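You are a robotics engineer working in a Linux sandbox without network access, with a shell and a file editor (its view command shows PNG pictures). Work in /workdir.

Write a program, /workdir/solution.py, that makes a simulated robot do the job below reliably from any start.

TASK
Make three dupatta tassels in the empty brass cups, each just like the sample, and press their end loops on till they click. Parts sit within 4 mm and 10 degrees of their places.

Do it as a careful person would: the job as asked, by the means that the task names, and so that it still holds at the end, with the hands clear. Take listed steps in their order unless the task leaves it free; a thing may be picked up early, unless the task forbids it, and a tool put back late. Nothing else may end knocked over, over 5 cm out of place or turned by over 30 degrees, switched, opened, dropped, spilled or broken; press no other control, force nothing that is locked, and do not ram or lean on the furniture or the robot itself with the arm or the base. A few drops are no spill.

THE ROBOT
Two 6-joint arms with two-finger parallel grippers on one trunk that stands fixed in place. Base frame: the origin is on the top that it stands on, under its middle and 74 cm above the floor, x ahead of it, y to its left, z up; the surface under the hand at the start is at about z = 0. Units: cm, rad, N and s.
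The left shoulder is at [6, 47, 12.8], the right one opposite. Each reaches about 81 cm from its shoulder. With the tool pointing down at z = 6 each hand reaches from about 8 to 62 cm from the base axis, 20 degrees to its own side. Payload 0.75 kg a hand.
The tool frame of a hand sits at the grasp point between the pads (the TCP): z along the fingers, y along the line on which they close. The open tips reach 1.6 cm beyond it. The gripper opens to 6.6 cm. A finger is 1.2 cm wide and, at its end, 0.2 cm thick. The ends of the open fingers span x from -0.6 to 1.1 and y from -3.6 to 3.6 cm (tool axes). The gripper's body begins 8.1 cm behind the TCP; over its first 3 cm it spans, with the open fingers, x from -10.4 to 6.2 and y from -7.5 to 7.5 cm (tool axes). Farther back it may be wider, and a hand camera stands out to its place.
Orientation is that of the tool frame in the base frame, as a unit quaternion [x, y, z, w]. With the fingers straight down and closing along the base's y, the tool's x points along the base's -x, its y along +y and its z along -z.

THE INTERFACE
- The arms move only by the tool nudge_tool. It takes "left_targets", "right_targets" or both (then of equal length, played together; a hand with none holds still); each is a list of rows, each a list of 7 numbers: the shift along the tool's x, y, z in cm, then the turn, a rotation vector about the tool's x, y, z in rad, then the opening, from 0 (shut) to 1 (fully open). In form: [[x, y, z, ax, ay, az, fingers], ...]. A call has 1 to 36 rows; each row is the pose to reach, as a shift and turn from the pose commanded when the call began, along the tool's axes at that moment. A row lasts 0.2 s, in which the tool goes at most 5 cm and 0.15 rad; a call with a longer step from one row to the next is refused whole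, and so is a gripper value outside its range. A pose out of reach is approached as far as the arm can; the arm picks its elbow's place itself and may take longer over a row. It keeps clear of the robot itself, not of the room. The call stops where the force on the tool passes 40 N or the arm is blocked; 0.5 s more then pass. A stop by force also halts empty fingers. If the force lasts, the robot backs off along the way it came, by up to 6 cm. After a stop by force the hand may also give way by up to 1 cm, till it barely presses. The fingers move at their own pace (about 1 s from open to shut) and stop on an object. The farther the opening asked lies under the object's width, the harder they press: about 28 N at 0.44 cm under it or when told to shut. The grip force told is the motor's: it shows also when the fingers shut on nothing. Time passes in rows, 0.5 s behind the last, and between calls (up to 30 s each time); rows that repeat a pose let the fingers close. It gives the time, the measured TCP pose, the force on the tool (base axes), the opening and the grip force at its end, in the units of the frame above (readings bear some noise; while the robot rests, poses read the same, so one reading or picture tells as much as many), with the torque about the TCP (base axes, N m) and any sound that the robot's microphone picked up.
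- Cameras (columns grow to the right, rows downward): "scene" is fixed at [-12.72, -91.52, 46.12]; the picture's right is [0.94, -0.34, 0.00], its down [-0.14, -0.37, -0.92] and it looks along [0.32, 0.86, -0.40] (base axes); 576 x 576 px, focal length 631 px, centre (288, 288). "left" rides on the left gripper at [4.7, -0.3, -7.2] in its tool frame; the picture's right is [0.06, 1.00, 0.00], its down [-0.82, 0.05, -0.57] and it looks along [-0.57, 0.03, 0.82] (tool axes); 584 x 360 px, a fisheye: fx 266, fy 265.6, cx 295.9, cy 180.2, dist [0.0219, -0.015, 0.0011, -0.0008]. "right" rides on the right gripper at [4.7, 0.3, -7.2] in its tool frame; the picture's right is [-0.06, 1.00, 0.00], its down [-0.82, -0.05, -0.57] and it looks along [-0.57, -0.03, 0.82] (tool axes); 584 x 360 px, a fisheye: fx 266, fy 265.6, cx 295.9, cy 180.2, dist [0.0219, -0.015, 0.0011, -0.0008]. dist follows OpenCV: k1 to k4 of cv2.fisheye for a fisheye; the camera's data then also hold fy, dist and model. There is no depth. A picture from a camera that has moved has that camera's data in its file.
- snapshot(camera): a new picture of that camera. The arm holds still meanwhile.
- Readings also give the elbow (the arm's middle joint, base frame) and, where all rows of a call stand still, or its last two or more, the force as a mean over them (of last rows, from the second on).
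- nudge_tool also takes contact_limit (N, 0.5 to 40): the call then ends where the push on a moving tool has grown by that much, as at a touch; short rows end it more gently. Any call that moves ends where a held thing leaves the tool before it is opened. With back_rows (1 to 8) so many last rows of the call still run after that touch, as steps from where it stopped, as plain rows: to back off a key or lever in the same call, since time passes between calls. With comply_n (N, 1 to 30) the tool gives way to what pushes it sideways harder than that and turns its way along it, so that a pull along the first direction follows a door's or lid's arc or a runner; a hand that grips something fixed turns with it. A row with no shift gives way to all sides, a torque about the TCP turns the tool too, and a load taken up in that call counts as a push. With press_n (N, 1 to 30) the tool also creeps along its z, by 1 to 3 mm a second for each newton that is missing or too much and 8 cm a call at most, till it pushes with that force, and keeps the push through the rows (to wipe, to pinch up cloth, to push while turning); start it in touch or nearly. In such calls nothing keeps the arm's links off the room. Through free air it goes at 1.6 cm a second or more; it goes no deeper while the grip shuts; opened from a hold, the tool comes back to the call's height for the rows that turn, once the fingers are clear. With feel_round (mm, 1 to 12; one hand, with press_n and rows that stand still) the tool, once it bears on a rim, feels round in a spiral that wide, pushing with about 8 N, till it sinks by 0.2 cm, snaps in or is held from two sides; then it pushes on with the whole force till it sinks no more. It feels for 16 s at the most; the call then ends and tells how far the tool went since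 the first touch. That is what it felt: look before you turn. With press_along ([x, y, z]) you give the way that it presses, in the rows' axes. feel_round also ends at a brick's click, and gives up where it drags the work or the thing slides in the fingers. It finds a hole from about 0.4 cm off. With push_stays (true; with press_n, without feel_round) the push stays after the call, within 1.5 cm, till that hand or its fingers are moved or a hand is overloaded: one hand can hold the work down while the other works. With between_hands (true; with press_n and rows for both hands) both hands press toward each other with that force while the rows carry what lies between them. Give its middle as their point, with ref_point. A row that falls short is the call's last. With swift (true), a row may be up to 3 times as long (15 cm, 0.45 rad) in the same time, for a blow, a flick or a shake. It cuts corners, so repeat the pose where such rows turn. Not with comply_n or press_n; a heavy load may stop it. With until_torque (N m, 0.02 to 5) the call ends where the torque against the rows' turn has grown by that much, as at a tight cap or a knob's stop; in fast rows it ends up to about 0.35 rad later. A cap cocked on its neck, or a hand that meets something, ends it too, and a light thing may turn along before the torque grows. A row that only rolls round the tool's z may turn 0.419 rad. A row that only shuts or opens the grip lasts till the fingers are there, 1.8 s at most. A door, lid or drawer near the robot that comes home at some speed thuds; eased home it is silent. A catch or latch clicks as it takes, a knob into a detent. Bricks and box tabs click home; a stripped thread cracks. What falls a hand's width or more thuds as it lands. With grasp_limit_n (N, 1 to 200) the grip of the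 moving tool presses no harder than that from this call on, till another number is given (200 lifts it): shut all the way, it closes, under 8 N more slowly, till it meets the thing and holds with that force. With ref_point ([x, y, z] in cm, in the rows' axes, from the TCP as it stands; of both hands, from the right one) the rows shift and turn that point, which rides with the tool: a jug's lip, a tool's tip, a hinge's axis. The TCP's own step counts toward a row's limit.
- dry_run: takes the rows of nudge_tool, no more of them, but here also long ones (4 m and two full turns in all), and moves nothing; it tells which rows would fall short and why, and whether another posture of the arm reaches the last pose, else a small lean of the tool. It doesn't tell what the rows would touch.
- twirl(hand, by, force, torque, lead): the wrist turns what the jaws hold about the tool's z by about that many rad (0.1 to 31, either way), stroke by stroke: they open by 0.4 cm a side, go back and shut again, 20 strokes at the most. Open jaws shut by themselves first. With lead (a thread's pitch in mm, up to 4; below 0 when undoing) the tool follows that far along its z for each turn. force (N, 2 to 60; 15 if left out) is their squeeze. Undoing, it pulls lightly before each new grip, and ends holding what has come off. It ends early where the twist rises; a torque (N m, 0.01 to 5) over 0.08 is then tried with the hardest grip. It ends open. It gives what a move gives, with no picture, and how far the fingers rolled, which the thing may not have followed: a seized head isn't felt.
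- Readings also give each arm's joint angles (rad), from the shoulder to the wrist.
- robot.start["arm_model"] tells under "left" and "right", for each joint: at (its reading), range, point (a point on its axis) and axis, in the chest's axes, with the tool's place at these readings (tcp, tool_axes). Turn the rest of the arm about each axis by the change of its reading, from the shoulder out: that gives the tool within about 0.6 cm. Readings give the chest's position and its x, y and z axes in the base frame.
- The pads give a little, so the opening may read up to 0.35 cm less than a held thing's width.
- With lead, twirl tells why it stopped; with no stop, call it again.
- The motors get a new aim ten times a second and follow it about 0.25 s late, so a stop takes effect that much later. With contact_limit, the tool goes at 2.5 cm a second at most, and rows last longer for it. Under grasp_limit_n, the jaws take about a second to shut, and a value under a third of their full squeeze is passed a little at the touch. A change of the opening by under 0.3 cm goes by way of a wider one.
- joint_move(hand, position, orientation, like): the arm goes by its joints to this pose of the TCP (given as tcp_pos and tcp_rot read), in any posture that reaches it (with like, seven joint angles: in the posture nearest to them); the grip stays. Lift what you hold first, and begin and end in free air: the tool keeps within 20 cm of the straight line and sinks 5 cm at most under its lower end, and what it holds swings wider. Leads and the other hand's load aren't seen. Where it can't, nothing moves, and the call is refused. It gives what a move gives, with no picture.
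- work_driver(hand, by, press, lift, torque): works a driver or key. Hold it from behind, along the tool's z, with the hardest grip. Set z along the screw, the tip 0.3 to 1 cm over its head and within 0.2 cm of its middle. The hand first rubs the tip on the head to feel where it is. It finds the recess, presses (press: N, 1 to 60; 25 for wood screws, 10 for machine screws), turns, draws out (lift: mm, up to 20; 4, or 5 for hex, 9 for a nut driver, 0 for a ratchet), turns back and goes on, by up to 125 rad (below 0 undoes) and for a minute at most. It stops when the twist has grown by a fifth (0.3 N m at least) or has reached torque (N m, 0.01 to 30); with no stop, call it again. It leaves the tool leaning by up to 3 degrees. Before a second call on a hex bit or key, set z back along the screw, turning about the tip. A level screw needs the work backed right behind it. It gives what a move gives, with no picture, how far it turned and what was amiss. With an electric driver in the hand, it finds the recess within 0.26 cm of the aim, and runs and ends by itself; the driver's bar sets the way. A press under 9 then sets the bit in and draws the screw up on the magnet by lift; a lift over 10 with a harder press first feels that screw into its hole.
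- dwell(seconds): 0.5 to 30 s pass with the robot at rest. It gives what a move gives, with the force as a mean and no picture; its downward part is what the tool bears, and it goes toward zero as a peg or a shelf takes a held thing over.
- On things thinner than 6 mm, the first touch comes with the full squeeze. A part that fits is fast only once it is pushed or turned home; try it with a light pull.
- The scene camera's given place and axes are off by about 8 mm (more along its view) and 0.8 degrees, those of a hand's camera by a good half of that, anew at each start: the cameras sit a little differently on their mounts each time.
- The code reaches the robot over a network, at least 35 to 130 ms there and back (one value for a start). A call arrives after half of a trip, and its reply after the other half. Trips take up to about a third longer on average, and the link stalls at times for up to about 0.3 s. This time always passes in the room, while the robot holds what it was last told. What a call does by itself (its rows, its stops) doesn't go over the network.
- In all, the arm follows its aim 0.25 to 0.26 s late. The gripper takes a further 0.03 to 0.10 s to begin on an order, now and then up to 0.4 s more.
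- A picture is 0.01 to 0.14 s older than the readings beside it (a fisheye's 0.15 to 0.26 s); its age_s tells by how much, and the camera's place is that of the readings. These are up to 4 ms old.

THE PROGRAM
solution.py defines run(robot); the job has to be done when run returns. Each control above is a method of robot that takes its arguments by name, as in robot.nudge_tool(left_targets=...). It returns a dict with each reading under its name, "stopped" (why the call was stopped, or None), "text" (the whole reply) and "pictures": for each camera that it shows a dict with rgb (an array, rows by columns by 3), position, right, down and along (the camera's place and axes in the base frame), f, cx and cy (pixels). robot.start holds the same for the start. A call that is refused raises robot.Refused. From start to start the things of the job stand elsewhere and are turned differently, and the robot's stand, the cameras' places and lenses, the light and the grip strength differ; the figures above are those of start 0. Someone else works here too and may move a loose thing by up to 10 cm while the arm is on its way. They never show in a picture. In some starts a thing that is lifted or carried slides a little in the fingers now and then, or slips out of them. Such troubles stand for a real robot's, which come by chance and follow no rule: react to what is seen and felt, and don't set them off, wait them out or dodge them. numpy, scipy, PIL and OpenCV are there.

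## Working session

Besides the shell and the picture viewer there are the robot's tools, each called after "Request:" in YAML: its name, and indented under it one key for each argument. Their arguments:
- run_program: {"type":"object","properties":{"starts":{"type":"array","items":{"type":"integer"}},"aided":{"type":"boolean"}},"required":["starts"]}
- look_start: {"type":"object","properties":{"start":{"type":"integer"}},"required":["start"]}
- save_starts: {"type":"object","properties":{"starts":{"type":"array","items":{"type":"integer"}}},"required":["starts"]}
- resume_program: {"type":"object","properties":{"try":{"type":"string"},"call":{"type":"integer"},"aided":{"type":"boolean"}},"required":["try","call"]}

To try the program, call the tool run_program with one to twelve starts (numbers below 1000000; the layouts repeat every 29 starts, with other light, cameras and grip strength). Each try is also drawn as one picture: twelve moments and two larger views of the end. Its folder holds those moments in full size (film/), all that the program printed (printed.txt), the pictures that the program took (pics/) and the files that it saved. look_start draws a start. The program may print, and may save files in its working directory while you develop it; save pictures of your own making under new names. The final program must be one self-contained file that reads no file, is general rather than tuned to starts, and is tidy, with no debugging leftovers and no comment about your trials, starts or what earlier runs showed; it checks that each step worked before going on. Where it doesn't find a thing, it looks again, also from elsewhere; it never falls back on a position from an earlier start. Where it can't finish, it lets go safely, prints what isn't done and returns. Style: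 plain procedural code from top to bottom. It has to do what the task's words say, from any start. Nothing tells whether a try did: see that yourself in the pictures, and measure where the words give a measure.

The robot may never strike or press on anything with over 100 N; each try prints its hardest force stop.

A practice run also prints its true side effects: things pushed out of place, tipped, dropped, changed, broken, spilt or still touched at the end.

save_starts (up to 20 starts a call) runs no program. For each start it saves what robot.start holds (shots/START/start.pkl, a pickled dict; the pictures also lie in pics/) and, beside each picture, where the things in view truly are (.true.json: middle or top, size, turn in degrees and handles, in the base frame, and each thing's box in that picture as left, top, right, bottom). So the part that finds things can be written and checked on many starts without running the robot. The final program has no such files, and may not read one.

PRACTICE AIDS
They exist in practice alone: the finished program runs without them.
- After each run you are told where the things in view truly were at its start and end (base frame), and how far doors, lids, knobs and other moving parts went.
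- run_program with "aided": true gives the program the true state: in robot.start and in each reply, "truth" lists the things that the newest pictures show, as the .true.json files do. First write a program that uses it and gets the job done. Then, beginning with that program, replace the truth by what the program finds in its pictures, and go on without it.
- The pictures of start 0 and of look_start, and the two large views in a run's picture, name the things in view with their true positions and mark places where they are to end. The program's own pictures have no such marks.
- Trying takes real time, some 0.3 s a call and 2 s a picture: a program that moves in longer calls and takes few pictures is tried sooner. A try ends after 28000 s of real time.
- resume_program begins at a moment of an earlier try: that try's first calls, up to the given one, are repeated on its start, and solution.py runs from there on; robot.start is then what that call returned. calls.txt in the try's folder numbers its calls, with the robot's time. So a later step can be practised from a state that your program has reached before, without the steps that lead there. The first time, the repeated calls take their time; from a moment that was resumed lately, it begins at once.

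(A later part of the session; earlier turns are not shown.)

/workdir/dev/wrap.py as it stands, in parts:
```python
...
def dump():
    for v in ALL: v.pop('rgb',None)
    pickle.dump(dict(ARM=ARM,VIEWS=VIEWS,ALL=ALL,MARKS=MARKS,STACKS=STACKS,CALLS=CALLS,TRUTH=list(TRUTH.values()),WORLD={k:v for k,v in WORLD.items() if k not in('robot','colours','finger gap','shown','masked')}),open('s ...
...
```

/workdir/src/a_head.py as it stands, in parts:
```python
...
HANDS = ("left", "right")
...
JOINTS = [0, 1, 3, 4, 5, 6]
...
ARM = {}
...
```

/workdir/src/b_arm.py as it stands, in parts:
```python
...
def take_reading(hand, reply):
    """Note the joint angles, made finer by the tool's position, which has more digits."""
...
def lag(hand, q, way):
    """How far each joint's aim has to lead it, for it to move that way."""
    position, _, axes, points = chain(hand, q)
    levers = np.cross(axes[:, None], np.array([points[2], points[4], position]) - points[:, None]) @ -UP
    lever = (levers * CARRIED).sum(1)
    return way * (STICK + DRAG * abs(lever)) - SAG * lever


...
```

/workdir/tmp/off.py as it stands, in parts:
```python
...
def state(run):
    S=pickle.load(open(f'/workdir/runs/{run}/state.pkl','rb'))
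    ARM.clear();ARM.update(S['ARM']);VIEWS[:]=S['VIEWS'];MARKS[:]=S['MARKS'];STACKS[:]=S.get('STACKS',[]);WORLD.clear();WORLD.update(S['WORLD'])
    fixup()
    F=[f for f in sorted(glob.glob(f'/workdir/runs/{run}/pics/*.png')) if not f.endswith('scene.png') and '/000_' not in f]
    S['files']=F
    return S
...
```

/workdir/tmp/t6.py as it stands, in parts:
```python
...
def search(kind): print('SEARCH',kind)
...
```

```bash
cd /workdir/tmp; cat > q5.py <<'E'
from off import *
np.set_printoptions(suppress=True,precision=3,linewidth=220)
run=sys.argv[1];S=state(run)
for k in range(int(sys.argv[2]),int(sys.argv[3])+1):
    n,kw,r,A=S['CALLS'][k-1]
    h='left' if 'left_targets' in kw or kw.get('camera')=='left' or kw.get('hand')=='left' else 'right'
    if n=='snapshot': print(k,n);continue
    q=np.array(r[h+'_joint angles'])[JOINTS]
    print(k,h[0],len(kw.get(h+'_targets',[])),r[h+'_tcp_pos'],r[h+'_force'],q,'aim-q',np.round(1e3*(A[h][0]-q)).astype(int),r.get('heard',''))
E
python3 q5.py 018_start9 344 392; grep -n -A3 "^RELAY" ../runs/018_start9/out.txt | cut -c1-150
```

```text
344 l 15 [30.72, 40.02, 27.94] [8.5, -2.9, 4.4] [ 0.255 -0.335  1.744  0.026  1.717  0.033] aim-q [ 751  493 -282   -3 -571   -7] 
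345 r 15 [8.17, -33.27, 10.94] [1.8, 7.8, 3.3] [ 1.384 -0.745  2.587  0.023  1.253 -0.079] aim-q [-1125   433  -875   -25   482    81] 
346 snapshot
347 r 6 [8.17, -33.12, 3.49] [-0.7, -0.8, 8.6] [ 1.403 -0.565  2.775  0.012  0.883 -0.049] aim-q [ -15 -192 -186    9  364  -25] 
348 snapshot
349 r 2 [8.3, -33.01, 2.35] [-0.4, -0.6, 8.0] [ 1.389 -0.51   2.793  0.017  0.815 -0.07 ] aim-q [  4 -45 -18  -1  63   8] 
350 r 2 [8.31, -32.98, 2.23] [-1.5, 0.7, 6.7] [ 1.382 -0.51   2.796  0.026  0.805 -0.075] aim-q [-3  5 -3 -1  5 -6] 
351 r 2 [8.3, -33.0, 2.21] [-1.7, -0.1, 6.7] [ 1.382 -0.51   2.798  0.026  0.805 -0.075] aim-q [ -3  12   5   1 -18   1] 
352 r 2 [8.3, -33.02, 2.2] [-1.8, -0.4, 6.2] [ 1.382 -0.51   2.798  0.026  0.805 -0.075] aim-q [ -3  20  13  -3 -38  -6] 
353 snapshot
354 r 1 [8.3, -33.02, 2.18] [-0.2, -0.8, 9.5] [ 1.382 -0.51   2.798  0.026  0.803 -0.075] aim-q [  0  27  20  -4 -41  -7] 
355 r 5 [8.26, -33.11, 5.92] [-1.0, 2.5, -9.6] [ 1.377 -0.63   2.712  0.026  1.023 -0.072] aim-q [   5  147  106   -4 -261  -10] 
356 snapshot
357 r 17 [18.34, 6.38, 6.68] [-5.7, -19.9, -1.9] [ 1.335  0.717  1.016  0.024  1.36  -0.075] aim-q [   43 -1352  1703    -2  -364     1] 
358 snapshot
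359 r 6 [18.19, 6.41, 3.54] [2.3, 3.4, 4.8] [ 1.335  0.744  1.077  0.03   1.272 -0.075] aim-q [  3 -36 -40  -7  61  -3] 
360 r 2 [18.07, 6.38, 3.4] [0.0, -3.6, 1.9] [ 1.339  0.745  1.077  0.024  1.272 -0.075] aim-q [  7 -11  32   3 -34  -4] 
361 r 2 [18.05, 6.37, 3.37] [1.8, 2.1, 3.7] [ 1.339  0.745  1.077  0.026  1.272 -0.077] aim-q [ 11 -10  26  -6 -24  -5] 
362 r 2 [18.02, 6.37, 3.26] [-0.8, -8.1, 2.2] [ 1.34   0.747  1.077  0.023  1.271 -0.077] aim-q [ 10 -10  27   1 -26  -6] 
363 r 1 [18.01, 6.35, 3.12] [-0.8, -2.5, 1.5] [ 1.34   0.75   1.077  0.024  1.271 -0.082] aim-q [ 11 -12  27  -5 -26  -1] 
364 r 7 [18.33, 6.4, 12.76] [-0.5, -2.5, -6.9] [ 1.335  0.703  0.838  0.021  1.557 -0.082] aim-q [  16   35  266   -2 -312   -1] 
365 snapshot
366 r 8 [17.87, 4.82, 11.77] [5.1, 17.2, 0.8] [ 1.339  0.415  1.396  0.019  1.002 -0.068] aim-q [   2  224 -513    0  517  -15] 
367 snapshot
368 r 6 [18.01, 6.27, 4.56] [1.1, 4.2, 4.3] [ 1.344  0.543  1.436  0.019  0.831 -0.072] aim-q [   4 -174   -7   -2  137    3] 
369 snapshot
370 r 3 [17.86, 6.16, 3.09] [1.6, 3.0, 5.3] [ 1.346  0.564  1.452  0.019  0.803 -0.068] aim-q [  6 -21   8  -3  -2  -6] 
371 r 2 [17.86, 6.09, 2.97] [0.9, 4.6, 5.2] [ 1.346  0.564  1.456  0.019  0.801 -0.068] aim-q [  7  -1  24  -4 -35   1] 
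372 r 2 [17.84, 6.12, 2.74] [0.5, 2.1, 5.2] [ 1.346  0.569  1.457  0.019  0.796 -0.068] aim-q [  7  -3  21  -5 -26  -5] 
373 r 2 [17.82, 6.09, 2.55] [0.5, 3.5, 4.7] [ 1.346  0.571  1.459  0.019  0.792 -0.075] aim-q [  7  -2  21  -5 -27   1] 
374 r 2 [17.85, 6.11, 2.38] [0.6, 3.2, 5.0] [ 1.346  0.572  1.461  0.019  0.785 -0.072] aim-q [  7   0  21  -6 -24  -3] 
375 snapshot
376 r 1 [17.94, 6.07, 2.34] [0.6, -1.7, 6.6] [ 1.347  0.574  1.463  0.01   0.785 -0.059] aim-q [  6   0  20   2 -28  -6] 
377 r 5 [17.99, 6.07, 5.9] [0.3, -1.7, -8.3] [ 1.346  0.529  1.41   0.01   0.888 -0.056] aim-q [   7   45   73    2 -131   -9] 
378 snapshot
379 r 13 [33.26, -1.08, 19.98] [9.5, 18.2, 6.4] [ 1.028  0.398  1.147  0.021  1.278 -0.072] aim-q [ 325   86  275  -12 -414   13] 
380 snapshot
381 r 4 [32.59, -2.04, 18.7] [9.5, 15.1, 4.4] [ 1.031  0.351  1.262  0.014  1.204 -0.073] aim-q [  3  -6 -77   2  42  -1] 
382 r 2 [32.4, -1.95, 18.72] [3.2, 5.8, -2.4] [ 1.035  0.351  1.264  0.019  1.206 -0.073] aim-q [  6 -49  34 -10 -37  -2] 
383 r 2 [32.49, -2.03, 18.74] [6.3, 12.2, 1.4] [ 1.033  0.351  1.264  0.012  1.206 -0.073] aim-q [  8 -49  26   3 -26  -3] 
384 r 2 [32.41, -2.22, 18.74] [-1.1, -1.0, -7.7] [ 1.031  0.349  1.262  0.019  1.218 -0.072] aim-q [  4 -47  28 -11 -40  -4] 
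385 r 2 [32.5, -2.27, 18.81] [4.0, 4.1, -2.6] [ 1.033  0.349  1.26   0.007  1.218 -0.07 ] aim-q [  2 -49  23   7 -25  -6] 
386 r 2 [32.27, -2.1, 18.88] [0.1, 2.2, -4.6] [ 1.033  0.349  1.26   0.023  1.218 -0.077] aim-q [  7 -49  23 -15 -31   0] 
387 r 2 [32.62, -2.2, 19.1] [2.7, 3.3, -3.3] [ 1.03   0.347  1.253  0.012  1.22  -0.073] aim-q [ 10 -47  28   7 -32  -6] 
388 r 2 [32.49, -2.02, 19.16] [8.2, 11.7, 3.1] [ 1.031  0.347  1.253  0.017  1.215 -0.072] aim-q [  4 -47  27  -9 -26   1] 
389 r 2 [32.47, -2.02, 19.2] [8.4, 14.4, 4.7] [ 1.033  0.346  1.253  0.017  1.215 -0.073] aim-q [  9 -46  27   0 -26  -4] 
390 r 3 [32.55, -1.88, 19.87] [-8.0, -14.5, -6.0] [ 1.033  0.351  1.223  0.014  1.239 -0.077] aim-q [  9 -51  56  -3 -49  -2] 
391 r 3 [32.95, -1.09, 20.06] [-8.7, -14.2, -6.4] [ 1.035  0.384  1.168  0.016  1.26  -0.075] aim-q [  7 -43  76  -6 -45  -4] 
392 snapshot
373:RELAY cap [  8.47 -33.42  -0.  ] to [18.  6.  0.] right 2 room -0.5 call 344 pic 74
374-travel right 23 3.3 2
375-   sight cap (1.0, 1.0, 0.021, array([ 0.17, -0.72, -0.53], dtype=float32))
376-  located [-0.04 -0.01  0.  ] | T-e [ 0.08  0.03 -0.  ] tilt 0
--
893:RELAY loop [ 39.85 -27.28   0.4 ] to [18.  0.  0.] right 18 room 0.2 call 773 pic 164
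894-travel right 13 6.5 2
895-   sight loop (0.88, 0.65, -0.009, array([ 0.08, -0.43, -0.57], dtype=float32))
896-  located [ 0.01 -0.04  0.  ] | T-e [ 0.04  0.01 -0.  ] tilt 0
```

```bash
cd /workdir/tmp; cat > q8.py <<'E'
from off import *
np.set_printoptions(suppress=True,precision=0,linewidth=220)
R=[]
for run in [f'018_start{s}' for s in(1,3,4,8,9,10,14,16)]:
    S=state(run);C=S['CALLS'];last={}
    for k in range(len(C)-1):
        n,kw,r,A=C[k]
        if n!='nudge_tool': continue
        h='left' if 'left_targets' in kw else 'right'
        take_reading(h,r);q=ARM[h]['q'];aim=C[k+1][3][h][0]
        if h in last and k>8:
            q0,aim0=last[h]
            R.append(dict(run=run,h=h,k=k,q=q,aim=aim,dq=q-q0,daim=aim-aim0,rows=len(kw[h+'_targets']),z=r[h+'_tcp_pos'][2],lagp=lag(h,q,np.ones(6)),lagm=lag(h,q,-np.ones(6))))
        last[h]=(q,aim)
pickle.dump(R,open('lags.pkl','wb'))
for run in sorted({r['run'] for r in R}):
  for h in HANDS:
    s=f'{run[4:]:8s}{h[0]} '
    for j in range(6):
        for w,key in((1,'lagp'),(-1,'lagm')):
            X=[1e3*(r['aim'][j]-r['q'][j]-r[key][j]) for r in R if r['run']==run and r['h']==h and r['rows']<=7 and 0.002<w*r['dq'][j]<.3 and w*r['daim'][j]>-0.002]
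            s+=f'{np.median(X):4.0f}±{np.std(X):<2.0f}' if len(X)>3 else '       '
        s+='|'
    print(s)
E
python3 q8.py
```

```text
start1  l   -2±2   -0±2 |  -1±3   -0±8 |  -1±5   -2±7 |  -1±4    1±3 |  -1±6    2±5 |  -1±3    1±5 |
start1  r   -0±3    0±3 |  -1±7    1±15|   0±4    0±11|  -2±7    1±6 |  -2±15  -0±8 |  -1±8    2±7 |
start10 l   -0±3    0±3 |  -2±3   -1±7 |  -1±4    1±5 |  -0±4    2±4 |   0±4    2±5 |  -1±5    1±5 |
start10 r    1±2    2±2 |  -0±3   -0±3 |  -2±6   -1±4 |  -2±3    1±3 |   2±4    1±5 |   2±6    5±5 |
start14 l   -0±2    1±2 |  -2±3   -0±2 |   1±4   -1±5 |  -2±3    1±3 |   2±4    3±5 |   1±3    3±3 |
start14 r    0±2    1±2 |  -2±3    0±3 |  -1±4   -0±4 |  -1±5    2±4 |   1±4    1±5 |   0±4    3±5 |
start16 l   -1±5    0±4 |  -1±2   -1±10|  -0±4   -1±5 |   0±3    2±5 |   0±3    1±5 |  -1±7    2±6 |
start16 r    1±3    1±2 |  -1±3    0±6 |  -2±4   -2±5 |  -1±4    1±4 |   2±4    1±4 |   1±5    3±5 |
start3  l   -1±3    0±3 |  -1±3    2±5 |  -1±3   -1±3 |  -1±5    2±3 |   0±3   -0±4 |  -0±5    1±5 |
start3  r    0±3   -0±3 |  -2±3   -0±8 |   1±4   -2±4 |  -2±5    2±4 |  -0±4   -1±4 |  -1±6    2±6 |
start4  l   -1±2    1±3 |  -2±3   -1±10|   2±4    0±4 |  -1±3    3±3 |   1±6   -1±6 |  -3±5    3±5 |
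start4  r    0±2    2±2 |  -3±2   -1±7 |   1±4   -1±3 |  -2±4    2±5 |   2±4    0±4 |  -1±5    3±5 |
start8  l   -0±2    1±3 |  -2±3   -2±3 |   2±4   -0±4 |  -3±3    2±3 |  -3±3    1±5 |   0±4    5±5 |
start8  r    0±7    1±5 |   0±16  28±28|   0±12  42±32|  -1±6    1±5 | -73±47  -0±28|  -4±15   2±11|
start9  l   -2±2    1±2 |  -2±2   -1±10|   1±4    3±4 |  -1±5    2±4 |  -3±5   -0±5 |  -1±4   -0±5 |
start9  r    2±4    3±4 |  -2±4   -3±10|   0±10  12±21|  -2±3    0±3 | -19±16  -0±10|  -2±4    1±4 |
```

```bash
cd /workdir/tmp; cat > q9.py <<'E'
import re,glob,sys,numpy as np
np.set_printoptions(suppress=True,precision=2,linewidth=200)
def vec(s): return np.array([float(x) for x in s.split()])
R=[]
for f in sorted(glob.glob(f'/workdir/runs/{sys.argv[1]}*/out.txt')):
    kind=None;tip=None
    for l in open(f):
        if l.startswith('MOVE'):
            kind=l.split()[1];hd=np.radians(vec(re.search(r'headings \[(.*?)\]',l).group(1))[1]);first=True
        if l.startswith('  tip') and 'T-tip' in l:
            m=re.match(r'  tip (None|\[.*?\]) guess \[(.*?)\] ([\d.]+) \| T-tip \[(.*?)\]',l)
            g=vec(m.group(2))[:2];tip=(None if m.group(1)=='None' else vec(m.group(1)[1:-1])[:2],g,float(m.group(3)),vec(m.group(4)))
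        if l.startswith('  hover') and tip and first and 'T-e' in l:
            first=False;te=vec(re.search(r'T-e \[(.*?)\]',l).group(1))[:2]
            t,g,sh,tt=tip;true=(g if t is None else t)+tt-te
            A=np.array([[np.cos(hd),np.sin(hd)],[-np.sin(hd),np.cos(hd)]])
            R.append((kind,A@(t-true) if t is not None else np.full(2,np.nan),A@(g*sh-true) if sh else np.full(2,np.nan),A@(-true),f[14:25]));tip=None
for k in('cap','bead','pearl','loop'):
    print(k,sum(r[0]==k for r in R))
    for i,n in((1,'tip'),(2,'part'),(3,'cup')):
        X=np.array([r[i] for r in R if r[0]==k]);print('  ',n,'none',np.isnan(X[:,0]).sum(),'mean',np.nanmean(X,0),'sd',np.nanstd(X,0),'max',np.nanmax(abs(X),0))
for r in R:
    if np.nanmax(abs(np.r_[r[1],r[2],0]))>.27: print(r)
E
python3 q9.py 018; grep -h "^  load" ../runs/018*/out.txt | awk '{gsub(/[\[\]]/," "); print}' | python3 -c "
import sys,numpy as np
X=[]
for l in sys.stdin:
    p=l.split();X.append([float(p[1]),float(p[2]),float(p[3]),float(p[9]),float(p[11])])
X=np.array(X);print(len(X));
for lo,hi,n in((1.1,1.3,'loop'),(1.65,1.9,'tassel/pearl'),(2.2,2.7,'cap/bead')):
    m=(X[:,4]>lo)&(X[:,4]<hi);print(n,m.sum(),np.percentile(X[m,3],[0,2,10,50]),np.percentile(np.linalg.norm(X[m,:3],axis=1),[50,90,97,100]))
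"; grep -H -B3 -A3 "TURNED pearl" ../runs/018*/out.txt | cut -c9-200
```

```text
cap 27
   tip none 1 mean [-0.05  0.  ] sd [0.09 0.05] max [0.29 0.12]
   part none 1 mean [-0.    0.25] sd [0.55 1.21] max [2.72 6.29]
   cup none 0 mean [-0.11  0.24] sd [0.54 1.22] max [2.84 6.44]
bead 24
   tip none 0 mean [-0.78 -0.01] sd [2.53 0.1 ] max [9.5  0.34]
   part none 1 mean [-0.73  0.05] sd [2.27 0.2 ] max [8.18 0.78]
   cup none 0 mean [-0.56  0.03] sd [1.93 0.17] max [6.95 0.59]
pearl 22
   tip none 0 mean [-0.03 -0.02] sd [0.12 0.07] max [0.35 0.15]
   part none 0 mean [-0.    0.01] sd [0.08 0.05] max [0.28 0.1 ]
   cup none 0 mean [0.03 0.  ] sd [0.11 0.08] max [0.41 0.23]
loop 22
   tip none 0 mean [-0.05  0.03] sd [0.2  0.08] max [0.58 0.25]
   part none 1 mean [-0.06 -0.01] sd [0.11 0.07] max [0.36 0.18]
   cup none 0 mean [-0.04 -0.  ] sd [0.1  0.08] max [0.34 0.16]
('loop', array([-0.49,  0.02]), array([-0.36, -0.04]), array([-0.34, -0.05]), '018_start1/')
('cap', array([-0.29,  0.  ]), array([nan, nan]), array([0.1 , 0.04]), '018_start16')
('pearl', array([-0.35, -0.15]), array([ 0.02, -0.04]), array([ 0.05, -0.02]), '018_start16')
('cap', array([nan, nan]), array([-2.72,  6.29]), array([-2.84,  6.44]), '018_start3/')
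('bead', array([-9.5 ,  0.34]), array([-8.18,  0.78]), array([-6.93,  0.56]), '018_start3/')
('bead', array([-8.84, -0.18]), array([-7.97,  0.55]), array([-6.95,  0.59]), '018_start3/')
('loop', array([0.58, 0.25]), array([-0.03,  0.05]), array([ 0.03, -0.03]), '018_start4/')
('loop', array([ 0.38, -0.12]), array([-0.04, -0.01]), array([0.01, 0.02]), '018_start4/')
('pearl', array([ 0.23, -0.13]), array([ 0.28, -0.06]), array([ 0.41, -0.06]), '018_start9/')
311
loop 57 [0.8    0.8036 0.906  1.    ] [0.03316625 0.10197335 0.15882994 0.49254441]
tassel/pearl 95 [0.74   0.7488 0.78   0.95  ] [0.0678233  0.2133223  0.32787657 0.36742346]
cap/bead 159 [0.45   0.5616 0.688  0.87  ] [0.01732051 0.14323101 0.44642896 0.67941151]
018_start8/out.txt-  load [ 0.03 -0.01  0.01] lean [-0.16 -0.4   0.06] match 0.96 width 1.76 | T-e [-0.02  0.06  0.06] tilt 0
018_start8/out.txt-travel right 33 1.8 3
018_start8/out.txt-  load [0.1  0.   0.24] lean [ -2.67 -22.34   5.98] match 0.89 width 1.77 | T-e [-0.04  0.04 -0.19] tilt 25
018_start8/out.txt:TURNED pearl 23 | T-e [-0.35  0.1  -0.13] tilt 25 call 443 pic 109
018_start8/out.txt-  refit 1.4 3.6 0.0
018_start8/out.txt-travel right 11 1.8 4
018_start8/out.txt-  load [ 0.   -0.01  0.  ] lean [ 1.6   0.38 -0.81] match 0.92 width 1.77 | T-e [-0.04 -0.    0.15] tilt 5
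```

```bash
cd /workdir; wc -l src/*.py; cat src/a_head.py src/b_arm.py
```

```text
   172 src/a_head.py
   236 src/b_arm.py
   477 src/c_vision.py
   234 src/d_map.py
   191 src/e_plan.py
    72 src/f_survey.py
   298 src/g_hands.py
   122 src/h_job.py
   238 src/i_mend.py
    71 src/j_work.py
    14 src/z_run.py
  2125 total
"""Make three tassels like the sample: tassel, bell cap, large bead, pearl bead, end loop.

The hand cameras first survey the table. The same pictures calibrate both arms, so that all later
poses are true ones and not merely what the motors read. Every part is then picked, carried and
set on under the eye of the cameras. Lengths are in cm, angles in rad.
"""
import cv2
import numpy as np
from scipy import ndimage, sparse
from scipy.optimize import linear_sum_assignment
from scipy.sparse.linalg import splu
from scipy.spatial.transform import Rotation

HANDS = ("left", "right")
INWARD = {"left": -1, "right": 1}
JOINTS = [0, 1, 3, 4, 5, 6]
UP = np.array([0.0, 0.0, 1.0])
FULL_OPENING = 6.6
TRAY_FLOOR = 0.4
TABLE = np.array([[-8, -60], [66, 56]])
CELLS = 4
BLOCK_TOP, CUP_FLOOR, CUP_RIM, CUP_SPACING = 1.6, 1.8, 4.0, 7.0
RACK_FLOOR, RACK_SPACING = 0.8, 5.8
PIN_TIP = 12.9
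LAYERS = ("tassel", "cap", "bead", "pearl", "loop")
SEAT = {"tassel": CUP_FLOOR, "cap": 8.4, "bead": 10.0, "pearl": 12.3, "loop": 14.05}
TALL = {"tassel": PIN_TIP, "cap": 1.6, "bead": 2.3, "spare": 2.3, "pearl": 1.6, "loop": 2.6, "cup": 2.2}

# Where a part is held and where the fingertips end, both above its foot, and its width there.
HOLD = {"tassel": (5.9, 4.9, 1.95), "cap": (0.4, 0.13, 2.5), "bead": (1.15, 0.3, 2.6), "pearl": (0.8, 0.2, 1.9),
        "loop": (0.65, 0.18, 1.25)}

# Spread of an arm's errors: base shift and lean, joint zeros, shift and turn of the hand.
ERROR_SPREAD = np.r_[0.8, 0.3, 0.3, np.radians([0.3, 0.3, 1.0, 0.5, 0.5, 2.7, 2.2, 2.7]),
                     0.1, 0.1, 0.1, np.radians([0.35, 0.35, 0.35])]
JOINT_NOISE = np.array([0.7, 0.7, 0.7, 1.0, 1.0, 1.2]) * 1e-3
STIFFNESS = np.array([43, 265, 227, 10, 37, 10]) * 100.0

# A joint trails its aim by its sag and its friction. Both grow with the lever of the weight that it
# carries, which is shared out among elbow, wrist and tool.
CARRIED = np.array([[0, 0, 0], [0.3, 0.35, 0.35], [0, 0.35, 0.35], [0, 0, 0.35], [0, 0, 0.35], [0, 0, 0]])
SAG = np.array([0, 0.58, 0.29, 1.2, 0.65, 0]) * 1e-3
STICK = np.array([2.3, 8, 3, 2, 3.5, 2.5]) * 1e-3
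DRAG = np.array([0, 0.28, 0.19, 0, 0, 0]) * 1e-3

# Outline of a fingertip in the tool frame; y counts outward from the finger's pad.
FINGERTIP = np.array([[1.244, 1.107, -0.4], [0.924, 0.007, 1.61], [-0.103, -0.007, 1.56], [-1.007, 0.246, -0.9]])

# Balls (x, y, z, radius) that cover a finger, and the rest of the hand with its cameras.
FINGER_BALLS = np.array([[0.6, 0.0, 1.35, 0.3], [0.1, 0.0, 1.3, 0.3], [0.3, 0.15, 0.5, 0.7], [0.2, 0.5, -0.7, 1.1],
                         [0.1, 1.1, -2.4, 1.5], [0.1, 2.0, -5.2, 2.1]])
HAND_BALLS = np.array([[0, y, -9.0, 2.2] for y in (-5, -2.5, 0, 2.5, 5)]
                      + [[4.7, 0, -7.4, 1.5], [-8.2, 0, -10.8, 2.7], [-4.5, 0, -11.8, 2.4]]
                      + [[0, 0, z, 3.5] for z in (-13, -17, -20)])
FOREARM_RADIUS = 3.2

# Upright cylinders (x, y, radius, top): the robot's trunk and bases; the sample with its stand and card.
TRUNK = [[0, 0, 5.8, 12], [-3, 0, 4.5, 60], [6, 47, 10.5, 8], [6, -47, 10.5, 8]]
SAMPLE = [[0.5, 0, 2.0, 17], [0, 0, 4.3, 1.7], [3.8, -2.8, 1.8, 23], [3.8, 0, 1.8, 23], [3.8, 2.8, 1.8, 23]]

# Poses about an arm's base: azimuth, radius, height, swivel, tilt.
HOME = (15, 26, 28, 0, 0)
LOOKOUTS = {
    "right": [(12, 21, 24, 0, -30), (-8, 23, 25, 0, -20), (5, 36, 27, 0, -10), (30, 46, 27, 0, 0), (35, 34, 27, 0, -10),
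              (45, 21, 24, 0, -28), (88, 22, 25, 0, -25), (70, 38, 27, 0, -10), (58, 46, 27, 0, 0),
              (60, 50, 26, -35, 25), (50, 44, 22, 35, 25), (45, 30, 18, -35, 20), (45, 30, 18, 35, 20)],
    "left": [HOME, (30, 40, 28, 0, -10), (25, 23, 28, 0, -20), (55, 22, 28, 0, -28), (88, 22, 28, 0, -25),
             (70, 36, 28, 0, -10), (55, 45, 28, 0, 0), (65, 52, 26, -35, 25), (62, 52, 26, 35, 25), (62, 54, 22, 0, 25)],
}
TILTS = np.radians([2, 10, 18, 26, 34, 42])
# The tilt and swivel that the hand likes best, and those it tries after a setback.
HABITS = ((0.3, 0.0), (0.3, 0.0), (0.5, 0.55), (0.15, -0.55))
STEEP_TILTS = np.radians([-40, -28, -15, 0, 15, 30, 43, 54])
SWIVELS = np.radians([0, 15, -15, 30, -30, 45, -45, 60, -60, 75, -75, 90, -90, 110, -110])


def ball(radius, height):
    """Profile of a bead with flat ends, as (radius, height) pairs."""
    angle = np.linspace(-1, 1, 13) * np.arcsin(height / 2 / radius)
    return np.c_[radius * np.cos(angle), height / 2 + radius * np.sin(angle)]


# Profiles of the things, all of which are round about an upright axis.
SHAPE = {
    "bead": ball(1.315, 2.3),
    "spare": ball(1.315, 2.3),
    "pearl": ball(0.96, 1.6),
    "cap": np.array([[1.31, 0], [1.28, 0.3], [1.19, 0.6], [1.05, 0.9], [0.85, 1.2], [0.69, 1.42], [0.52, 1.6]]),
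    "loop": np.array([[0.62, 0], [0.62, 1.0], [0.42, 1.3]]),
    "cup": np.array([[1.72, 0], [1.72, 2.2]]),
    "tassel": np.array([[1.25, 0], [1.26, 2.0], [1.16, 3.5], [1.0, 5.9], [0.9, 6.25], [0.62, 6.5]]),
}

# Heights at which the true outline is not that of the profile: the loop's ring, the tassel's neck.
UNSEEN = {"loop": (1.0, 99), "tassel": (4.0, 5.7)}
RING_HEIGHT, RING_RADIUS = 1.85, 0.6

# Weights on red, green and blue, each relative to the table's, that make a thing stand out.
GOLD = (0.0, 1.0, -1.0)
TINT = {"bead": (-1.0, 1.0, 0.0), "cap": GOLD, "loop": GOLD, "spare": GOLD, "tassel": (1.0, -1.0, 0.0)}

# Besides upright, the leans in degrees at which a part can come to rest. Beads rest any way round.
RESTS = {"tassel": (94,), "cap": (126, 180), "loop": (90, 104)}

# The least turn of a part in the fingers that the camera shows for certain.
SURE_TURN = {"tassel": 0.035, "cap": 0.12, "bead": 0.1, "pearl": 0.1, "loop": 0.2}

# With the elbow straighter than this the arm strays from its path, unless the elbow moves slowly.
STRETCHED = 0.65

# How long to go on with one layer of parts.
MOST_SETBACKS, MOST_STEPS = 8, 32

ARM = {}
VIEWS = []
MARKS = []
STACKS = []
WORLD = {}


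class Trouble(Exception):
    """A step did not work."""


# ---------------------------------------------------------------- geometry

def unit(v):
    return v / np.linalg.norm(v, axis=-1, keepdims=True)


def length(v):
    return np.linalg.norm(v, axis=-1)


def turn(vector):
    return cv2.Rodrigues(np.asarray(vector, float))[0]


def turn_of(matrix):
    return Rotation.from_matrix(matrix).as_rotvec()


def swing(a, b, most=np.pi):
    """The least turn that brings one direction onto another, or as near as `most` allows."""
    normal = np.cross(a, b) + [1e-9, 0, 0]
    return turn(unit(normal) * min(np.arctan2(length(normal), a @ b), most))


def directions(middle, spread, step):
    """Directions all over a cone, about `step` apart."""
    drop = np.arange(0, 1 - np.cos(spread) + 1e-9, step ** 2 / 2 / np.pi)
    radius, angle = np.sqrt(drop * (2 - drop)), 2.39996 * np.arange(len(drop))
    return np.c_[radius * np.cos(angle), radius * np.sin(angle), 1 - drop] @ swing(UP, middle).T


def axes_of(*columns):
    return Rotation.from_matrix(np.array(columns, float).T).as_matrix()


def wrap(angle):
    return (angle + np.pi) % (2 * np.pi) - np.pi


def level(heading):
    return np.array([np.cos(heading), np.sin(heading), 0.0])


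def attitude(heading, tilt):
    """Tool axes with the fingers leaning from straight down toward the heading."""
    return turn(UP * heading) @ turn([0, np.pi - tilt, 0])


# ---------------------------------------------------------------- arms

def load_arm(hand, start):
    model, picture = start["arm_model"][hand], start["pictures"][hand]
    chest = UP * start["chest position"][2]
    position = np.array(start[hand + "_tcp_pos"], float)
    axes = Rotation.from_quat(start[hand + "_tcp_rot"]).as_matrix()
    ARM[hand] = {
        "axis": unit(np.array(model["axis"], float)[JOINTS]), "point": np.array(model["point"])[JOINTS] + chest,
        "at": np.array(model["at"])[JOINTS], "range": np.array(model["range"])[JOINTS],
        "tcp": np.array(model["tcp"]) + chest, "axes": axes_of(*model["tool_axes"]),
        "errors": np.zeros(len(ERROR_SPREAD)), "order": (position, axes), "grip": 1.0,
        "way": np.ones(6), "wander": np.zeros(6), "load": None, "heard": "",
        "lens": {key: picture[key] for key in ("f", "fy", "cx", "cy", "dist")},
        "mount": (axes.T @ (picture["position"] - position),
                  axes.T @ axes_of(picture["right"], picture["down"], picture["along"])),
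    }
    points = np.vstack([ARM[hand]["point"][[1, 2, 4]], ARM[hand]["tcp"]])
    ARM[hand]["links"] = length(np.diff(points, axis=0))
    take_reading(hand, start)
    ARM[hand]["aim"] = ARM[hand]["q"]


def chain(hand, q, true=True):
    """Tool position and axes, and each joint's axis and place: as they truly are, or as read."""
    arm = ARM[hand]
    errors = arm["errors"] * true
    axes = turn([errors[3], errors[4], 0])
    shift = arm["point"][0] - axes @ arm["point"][0] + errors[:3]
    joint_axes, joint_points = [], []
    for axis, point, angle in zip(arm["axis"], arm["point"], q - arm["at"] + errors[5:11]):
        joint_axes.append(axes @ axis)
        joint_points.append(axes @ point + shift)
        axes = axes @ turn(axis * angle)
        shift = joint_points[-1] - axes @ point
    tool = axes @ arm["axes"]
    position = axes @ arm["tcp"] + shift + tool @ errors[11:14]
    return position, tool @ turn(errors[14:]), np.array(joint_axes), np.array(joint_points)


def take_reading(hand, reply):
    """Note the joint angles, made finer by the tool's position, which has more digits."""
    arm = ARM[hand]
    q = np.array(reply[hand + "_joint angles"], float)[JOINTS]
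    position, _, axes, points = chain(hand, q, true=False)
    rates = np.cross(axes, position - points).T
    miss = np.array(reply[hand + "_tcp_pos"]) - position
    arm["q"] = q + rates.T @ np.linalg.solve(rates @ rates.T + 400 * np.eye(3), miss)
    arm["width"] = reply[hand + "_grip_width"]
    arm["heard"] += str(reply.get("heard", ""))


def pose(hand):
    return chain(hand, ARM[hand]["q"])[:2]


def tool_point(hand, point):
    position, axes = pose(hand)
    return position + axes @ point


def bearing(hand, position):
    """Direction and distance of a place from the arm's base."""
    offset = position[:2] - ARM[hand]["point"][0, :2]
    return np.arctan2(offset[1], offset[0]), length(offset)


def solve(hand, position, axes, q=None):
    """Joint angles that truly reach a pose, or None."""
    arm = ARM[hand]
    wrist = position - arm["links"][2] * axes[:, 2]
    if length(wrist - arm["point"][1]) > arm["links"][:2].sum() + 1:
        return None
    if q is None:
        direction = bearing(hand, wrist)[0]
        roll = wrap(direction - np.arctan2(-axes[0, 1], axes[1, 1]))
        q = np.array([direction * INWARD[hand], 0.0, 1.8, 0.0, 0.9, roll * INWARD[hand]])
    for _ in range(25):
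        here, tool, joint_axes, points = chain(hand, q)
        miss = np.r_[position - here, 20 * cv2.Rodrigues(axes @ tool.T)[0].ravel()]
        if abs(miss).max() < 2e-3:
            inside = (q > arm["range"][:, 0] + 0.06).all() and (q < arm["range"][:, 1] - 0.06).all()
            return q if inside and q[2] > 0.33 and q[4] > 0.15 else None
        rates = np.vstack([np.cross(joint_axes, here - points).T, 20 * joint_axes.T])
        step = np.linalg.solve(rates.T @ rates + 0.02 * np.eye(6), rates.T @ miss)
        q = q + step * min(1, 0.4 / abs(step).max())
    return None


def lag(hand, q, way):
    """How far each joint's aim has to lead it, for it to move that way."""
    position, _, axes, points = chain(hand, q)
    levers = np.cross(axes[:, None], np.array([points[2], points[4], position]) - points[:, None]) @ -UP
    lever = (levers * CARRIED).sum(1)
    return way * (STICK + DRAG * abs(lever)) - SAG * lever


def drive(hand, goals, settle=2):
    """Run through joint goals, one a row. What a short move shows of the lag is used for the next."""
    arm = ARM[hand]
    before = last = arm["q"]
    aim, aims = arm["aim"], []
    for goal in goals:
        moving = abs(goal - last) > 5e-4
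        arm["way"] = np.where(moving, np.sign(goal - last), arm["way"])
        wander = arm["wander"] * np.exp(-abs(goal - before).max() / 0.3)
        aim = np.where(moving, goal + lag(hand, goal, arm["way"]) + wander, aim)
        last = np.where(moving, goal, last)
        aims.append(aim)
    reply = send(hand, aims + [aim] * settle)
    wander = np.clip(arm["aim"] - arm["q"] - lag(hand, arm["q"], arm["way"]), -0.018, 0.018)
    arm["wander"] = np.where(last != before, wander, arm["wander"])
    return reply


def send(hand, aims):
    """Command joint aims as rows of tool poses."""
    arm = ARM[hand]
    poses, waiting = [(arm["aim"], *arm["order"])], aims[::-1]
    while waiting:
        position, axes = chain(hand, waiting[-1], true=False)[:2]
        elbows = [waiting[-1][2], poses[-1][0][2]]
        hasty = min(elbows) < STRETCHED - 0.03 and np.ptp(elbows) > 0.025
        if hasty or length(position - poses[-1][1]) > 4.9 or length(turn_of(axes @ poses[-1][2].T)) > 0.147:
            waiting.append((waiting[-1] + poses[-1][0]) / 2)
        else:
            poses.append((waiting.pop(), position, axes))
    for first in range(1, len(poses), 36):
        batch = poses[first:first + 36]
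        origin, axes = arm["order"]
        rows = [np.r_[axes.T @ (p - origin), turn_of(axes.T @ r), arm["grip"]].tolist() for _, p, r in batch]
        try:
            reply = WORLD["robot"].nudge_tool(**{hand + "_targets": rows})
        except WORLD["robot"].Refused as refusal:
            raise Trouble(f"a move of the {hand} hand was refused: {refusal}") from refusal
        take_reading(hand, reply)
        arm["aim"], arm["order"] = batch[-1][0], batch[-1][1:]
        if reply["stopped"]:
            arm["aim"], arm["order"] = arm["q"], chain(hand, arm["q"], true=False)[:2]
            raise Trouble(f"the {hand} hand was stopped: {reply['stopped']}")
    return reply


def eased(count):
    t = np.linspace(0, 1, count + 1)[1:]
    return 0.4 * t + 0.6 * t * t * (3 - 2 * t)


def slide(hand, position, axes, pace=1.2, settle=2):
    """Move the tool along a straight line, `pace` cm a row."""
    here, tool = pose(hand)
    twist, goals = turn_of(axes @ tool.T), [ARM[hand]["q"]]
    for t in eased(int(max(length(position - here) / pace, length(twist) / 0.08)) + 1):
        goals.append(solve(hand, here + t * (position - here), turn(t * twist) @ tool, goals[-1]))
        if goals[-1] is None:
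            raise Trouble(f"the {hand} hand cannot reach {np.round(position, 1)}")
    return drive(hand, goals[1:], settle)


def joint_path(hand, stops, pace):
    """Joint goals from stop to stop, about `pace` cm a row."""
    poses = [chain(hand, q)[:2] for q in stops]
    spans = [max(length(b[0] - a[0]), 30 * length(turn_of(b[1] @ a[1].T)), 25 * abs(qb - qa).max(), 1e-3)
             for a, b, qa, qb in zip(poses, poses[1:], stops, stops[1:])]
    run = np.r_[0, np.cumsum(spans)]
    spots = eased(int(1.25 * run[-1] / pace) + 1) * run[-1]
    return np.stack([np.interp(spots, run, column) for column in np.transpose(stops)], -1)


def creep(hand, point, place, axes):
    """One short step that brings a point of the tool toward a place.

    Shoulder and elbow have much play, so they are not turned back: the wrist makes up for them."""
    arm = ARM[hand]
    position, tool, joint_axes, points = chain(hand, arm["q"])
    here = position + tool @ point
    miss = np.r_[place - here, 3 * turn_of(axes @ tool.T)]
    rates = np.vstack([np.cross(joint_axes, here - points).T, 3 * joint_axes.T])
    ease = np.array([1.0, 1.0, 1.5, 4.0, 4.0, 4.0])
    for _ in range(2):
        eased_rates = rates * ease
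        step = ease * np.linalg.solve(eased_rates.T @ eased_rates + 10 * np.eye(6), eased_rates.T @ miss)
        ease[1:3] *= np.where((step * arm["way"] < 0) & (abs(step) < 0.004), 0.02, 1)[1:3]
    return drive(hand, [arm["q"] + step], settle=1)


def sink(hand, point, place, axes, step=0.3, within=0.08):
    """Lower a point of the tool to a place in short steps. Gives False if something holds it up."""
    owed = 0.0
    for _ in range(40):
        here = tool_point(hand, point)
        drop = min(here[2] - place[2], step)
        if drop < within:
            return True
        creep(hand, point, np.r_[place[:2], here[2] - drop], axes)
        owed = max(0.8 * owed + drop - (here - tool_point(hand, point))[2], 0)
        note("   sink", tool_point(hand, point) - place, round(owed, 2))
        if owed > 0.45:
            break
    return False


def centre(hand, point, place, axes, within=0.06):
    """Take out what is left of a point's sideways error."""
    for _ in range(4):
        here = tool_point(hand, point)
        if length((here - place)[:2]) < within:
            return
        creep(hand, point, np.r_[place[:2], here[2] - 0.03], axes)
        note("   centre", tool_point(hand, point) - place)


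def grip(hand, width, rows=1):
    """Set the opening in cm; 0 shuts the fingers with their full force."""
    ARM[hand]["grip"] = float(np.clip(width / FULL_OPENING, 0, 1))
    return send(hand, [ARM[hand]["aim"]] * rows)


def renew_order(hand):
    """Order the arm's pose outright, so that the pose from which rows count is known."""
    arm = ARM[hand]
    position, axes = arm["order"]
    try:
        take_reading(hand, WORLD["robot"].joint_move(
            hand=hand, position=position.tolist(), orientation=Rotation.from_matrix(axes).as_quat().tolist(),
            like=np.insert(arm["q"], 2, 0).tolist()))
    except WORLD["robot"].Refused as refusal:
        print(f"The {hand} hand goes on from its readings: {refusal}")


def post(hand, azimuth, radius, height, swivel=0, tilt=0):
    """A pose given about the arm's base, with angles in degrees counted toward the other arm."""
    position = ARM[hand]["point"][0] * [1, 1, 0] + radius * level(INWARD[hand] * np.radians(azimuth)) + UP * height
    return position, attitude(INWARD[hand] * np.radians(azimuth + swivel), np.radians(tilt))
```

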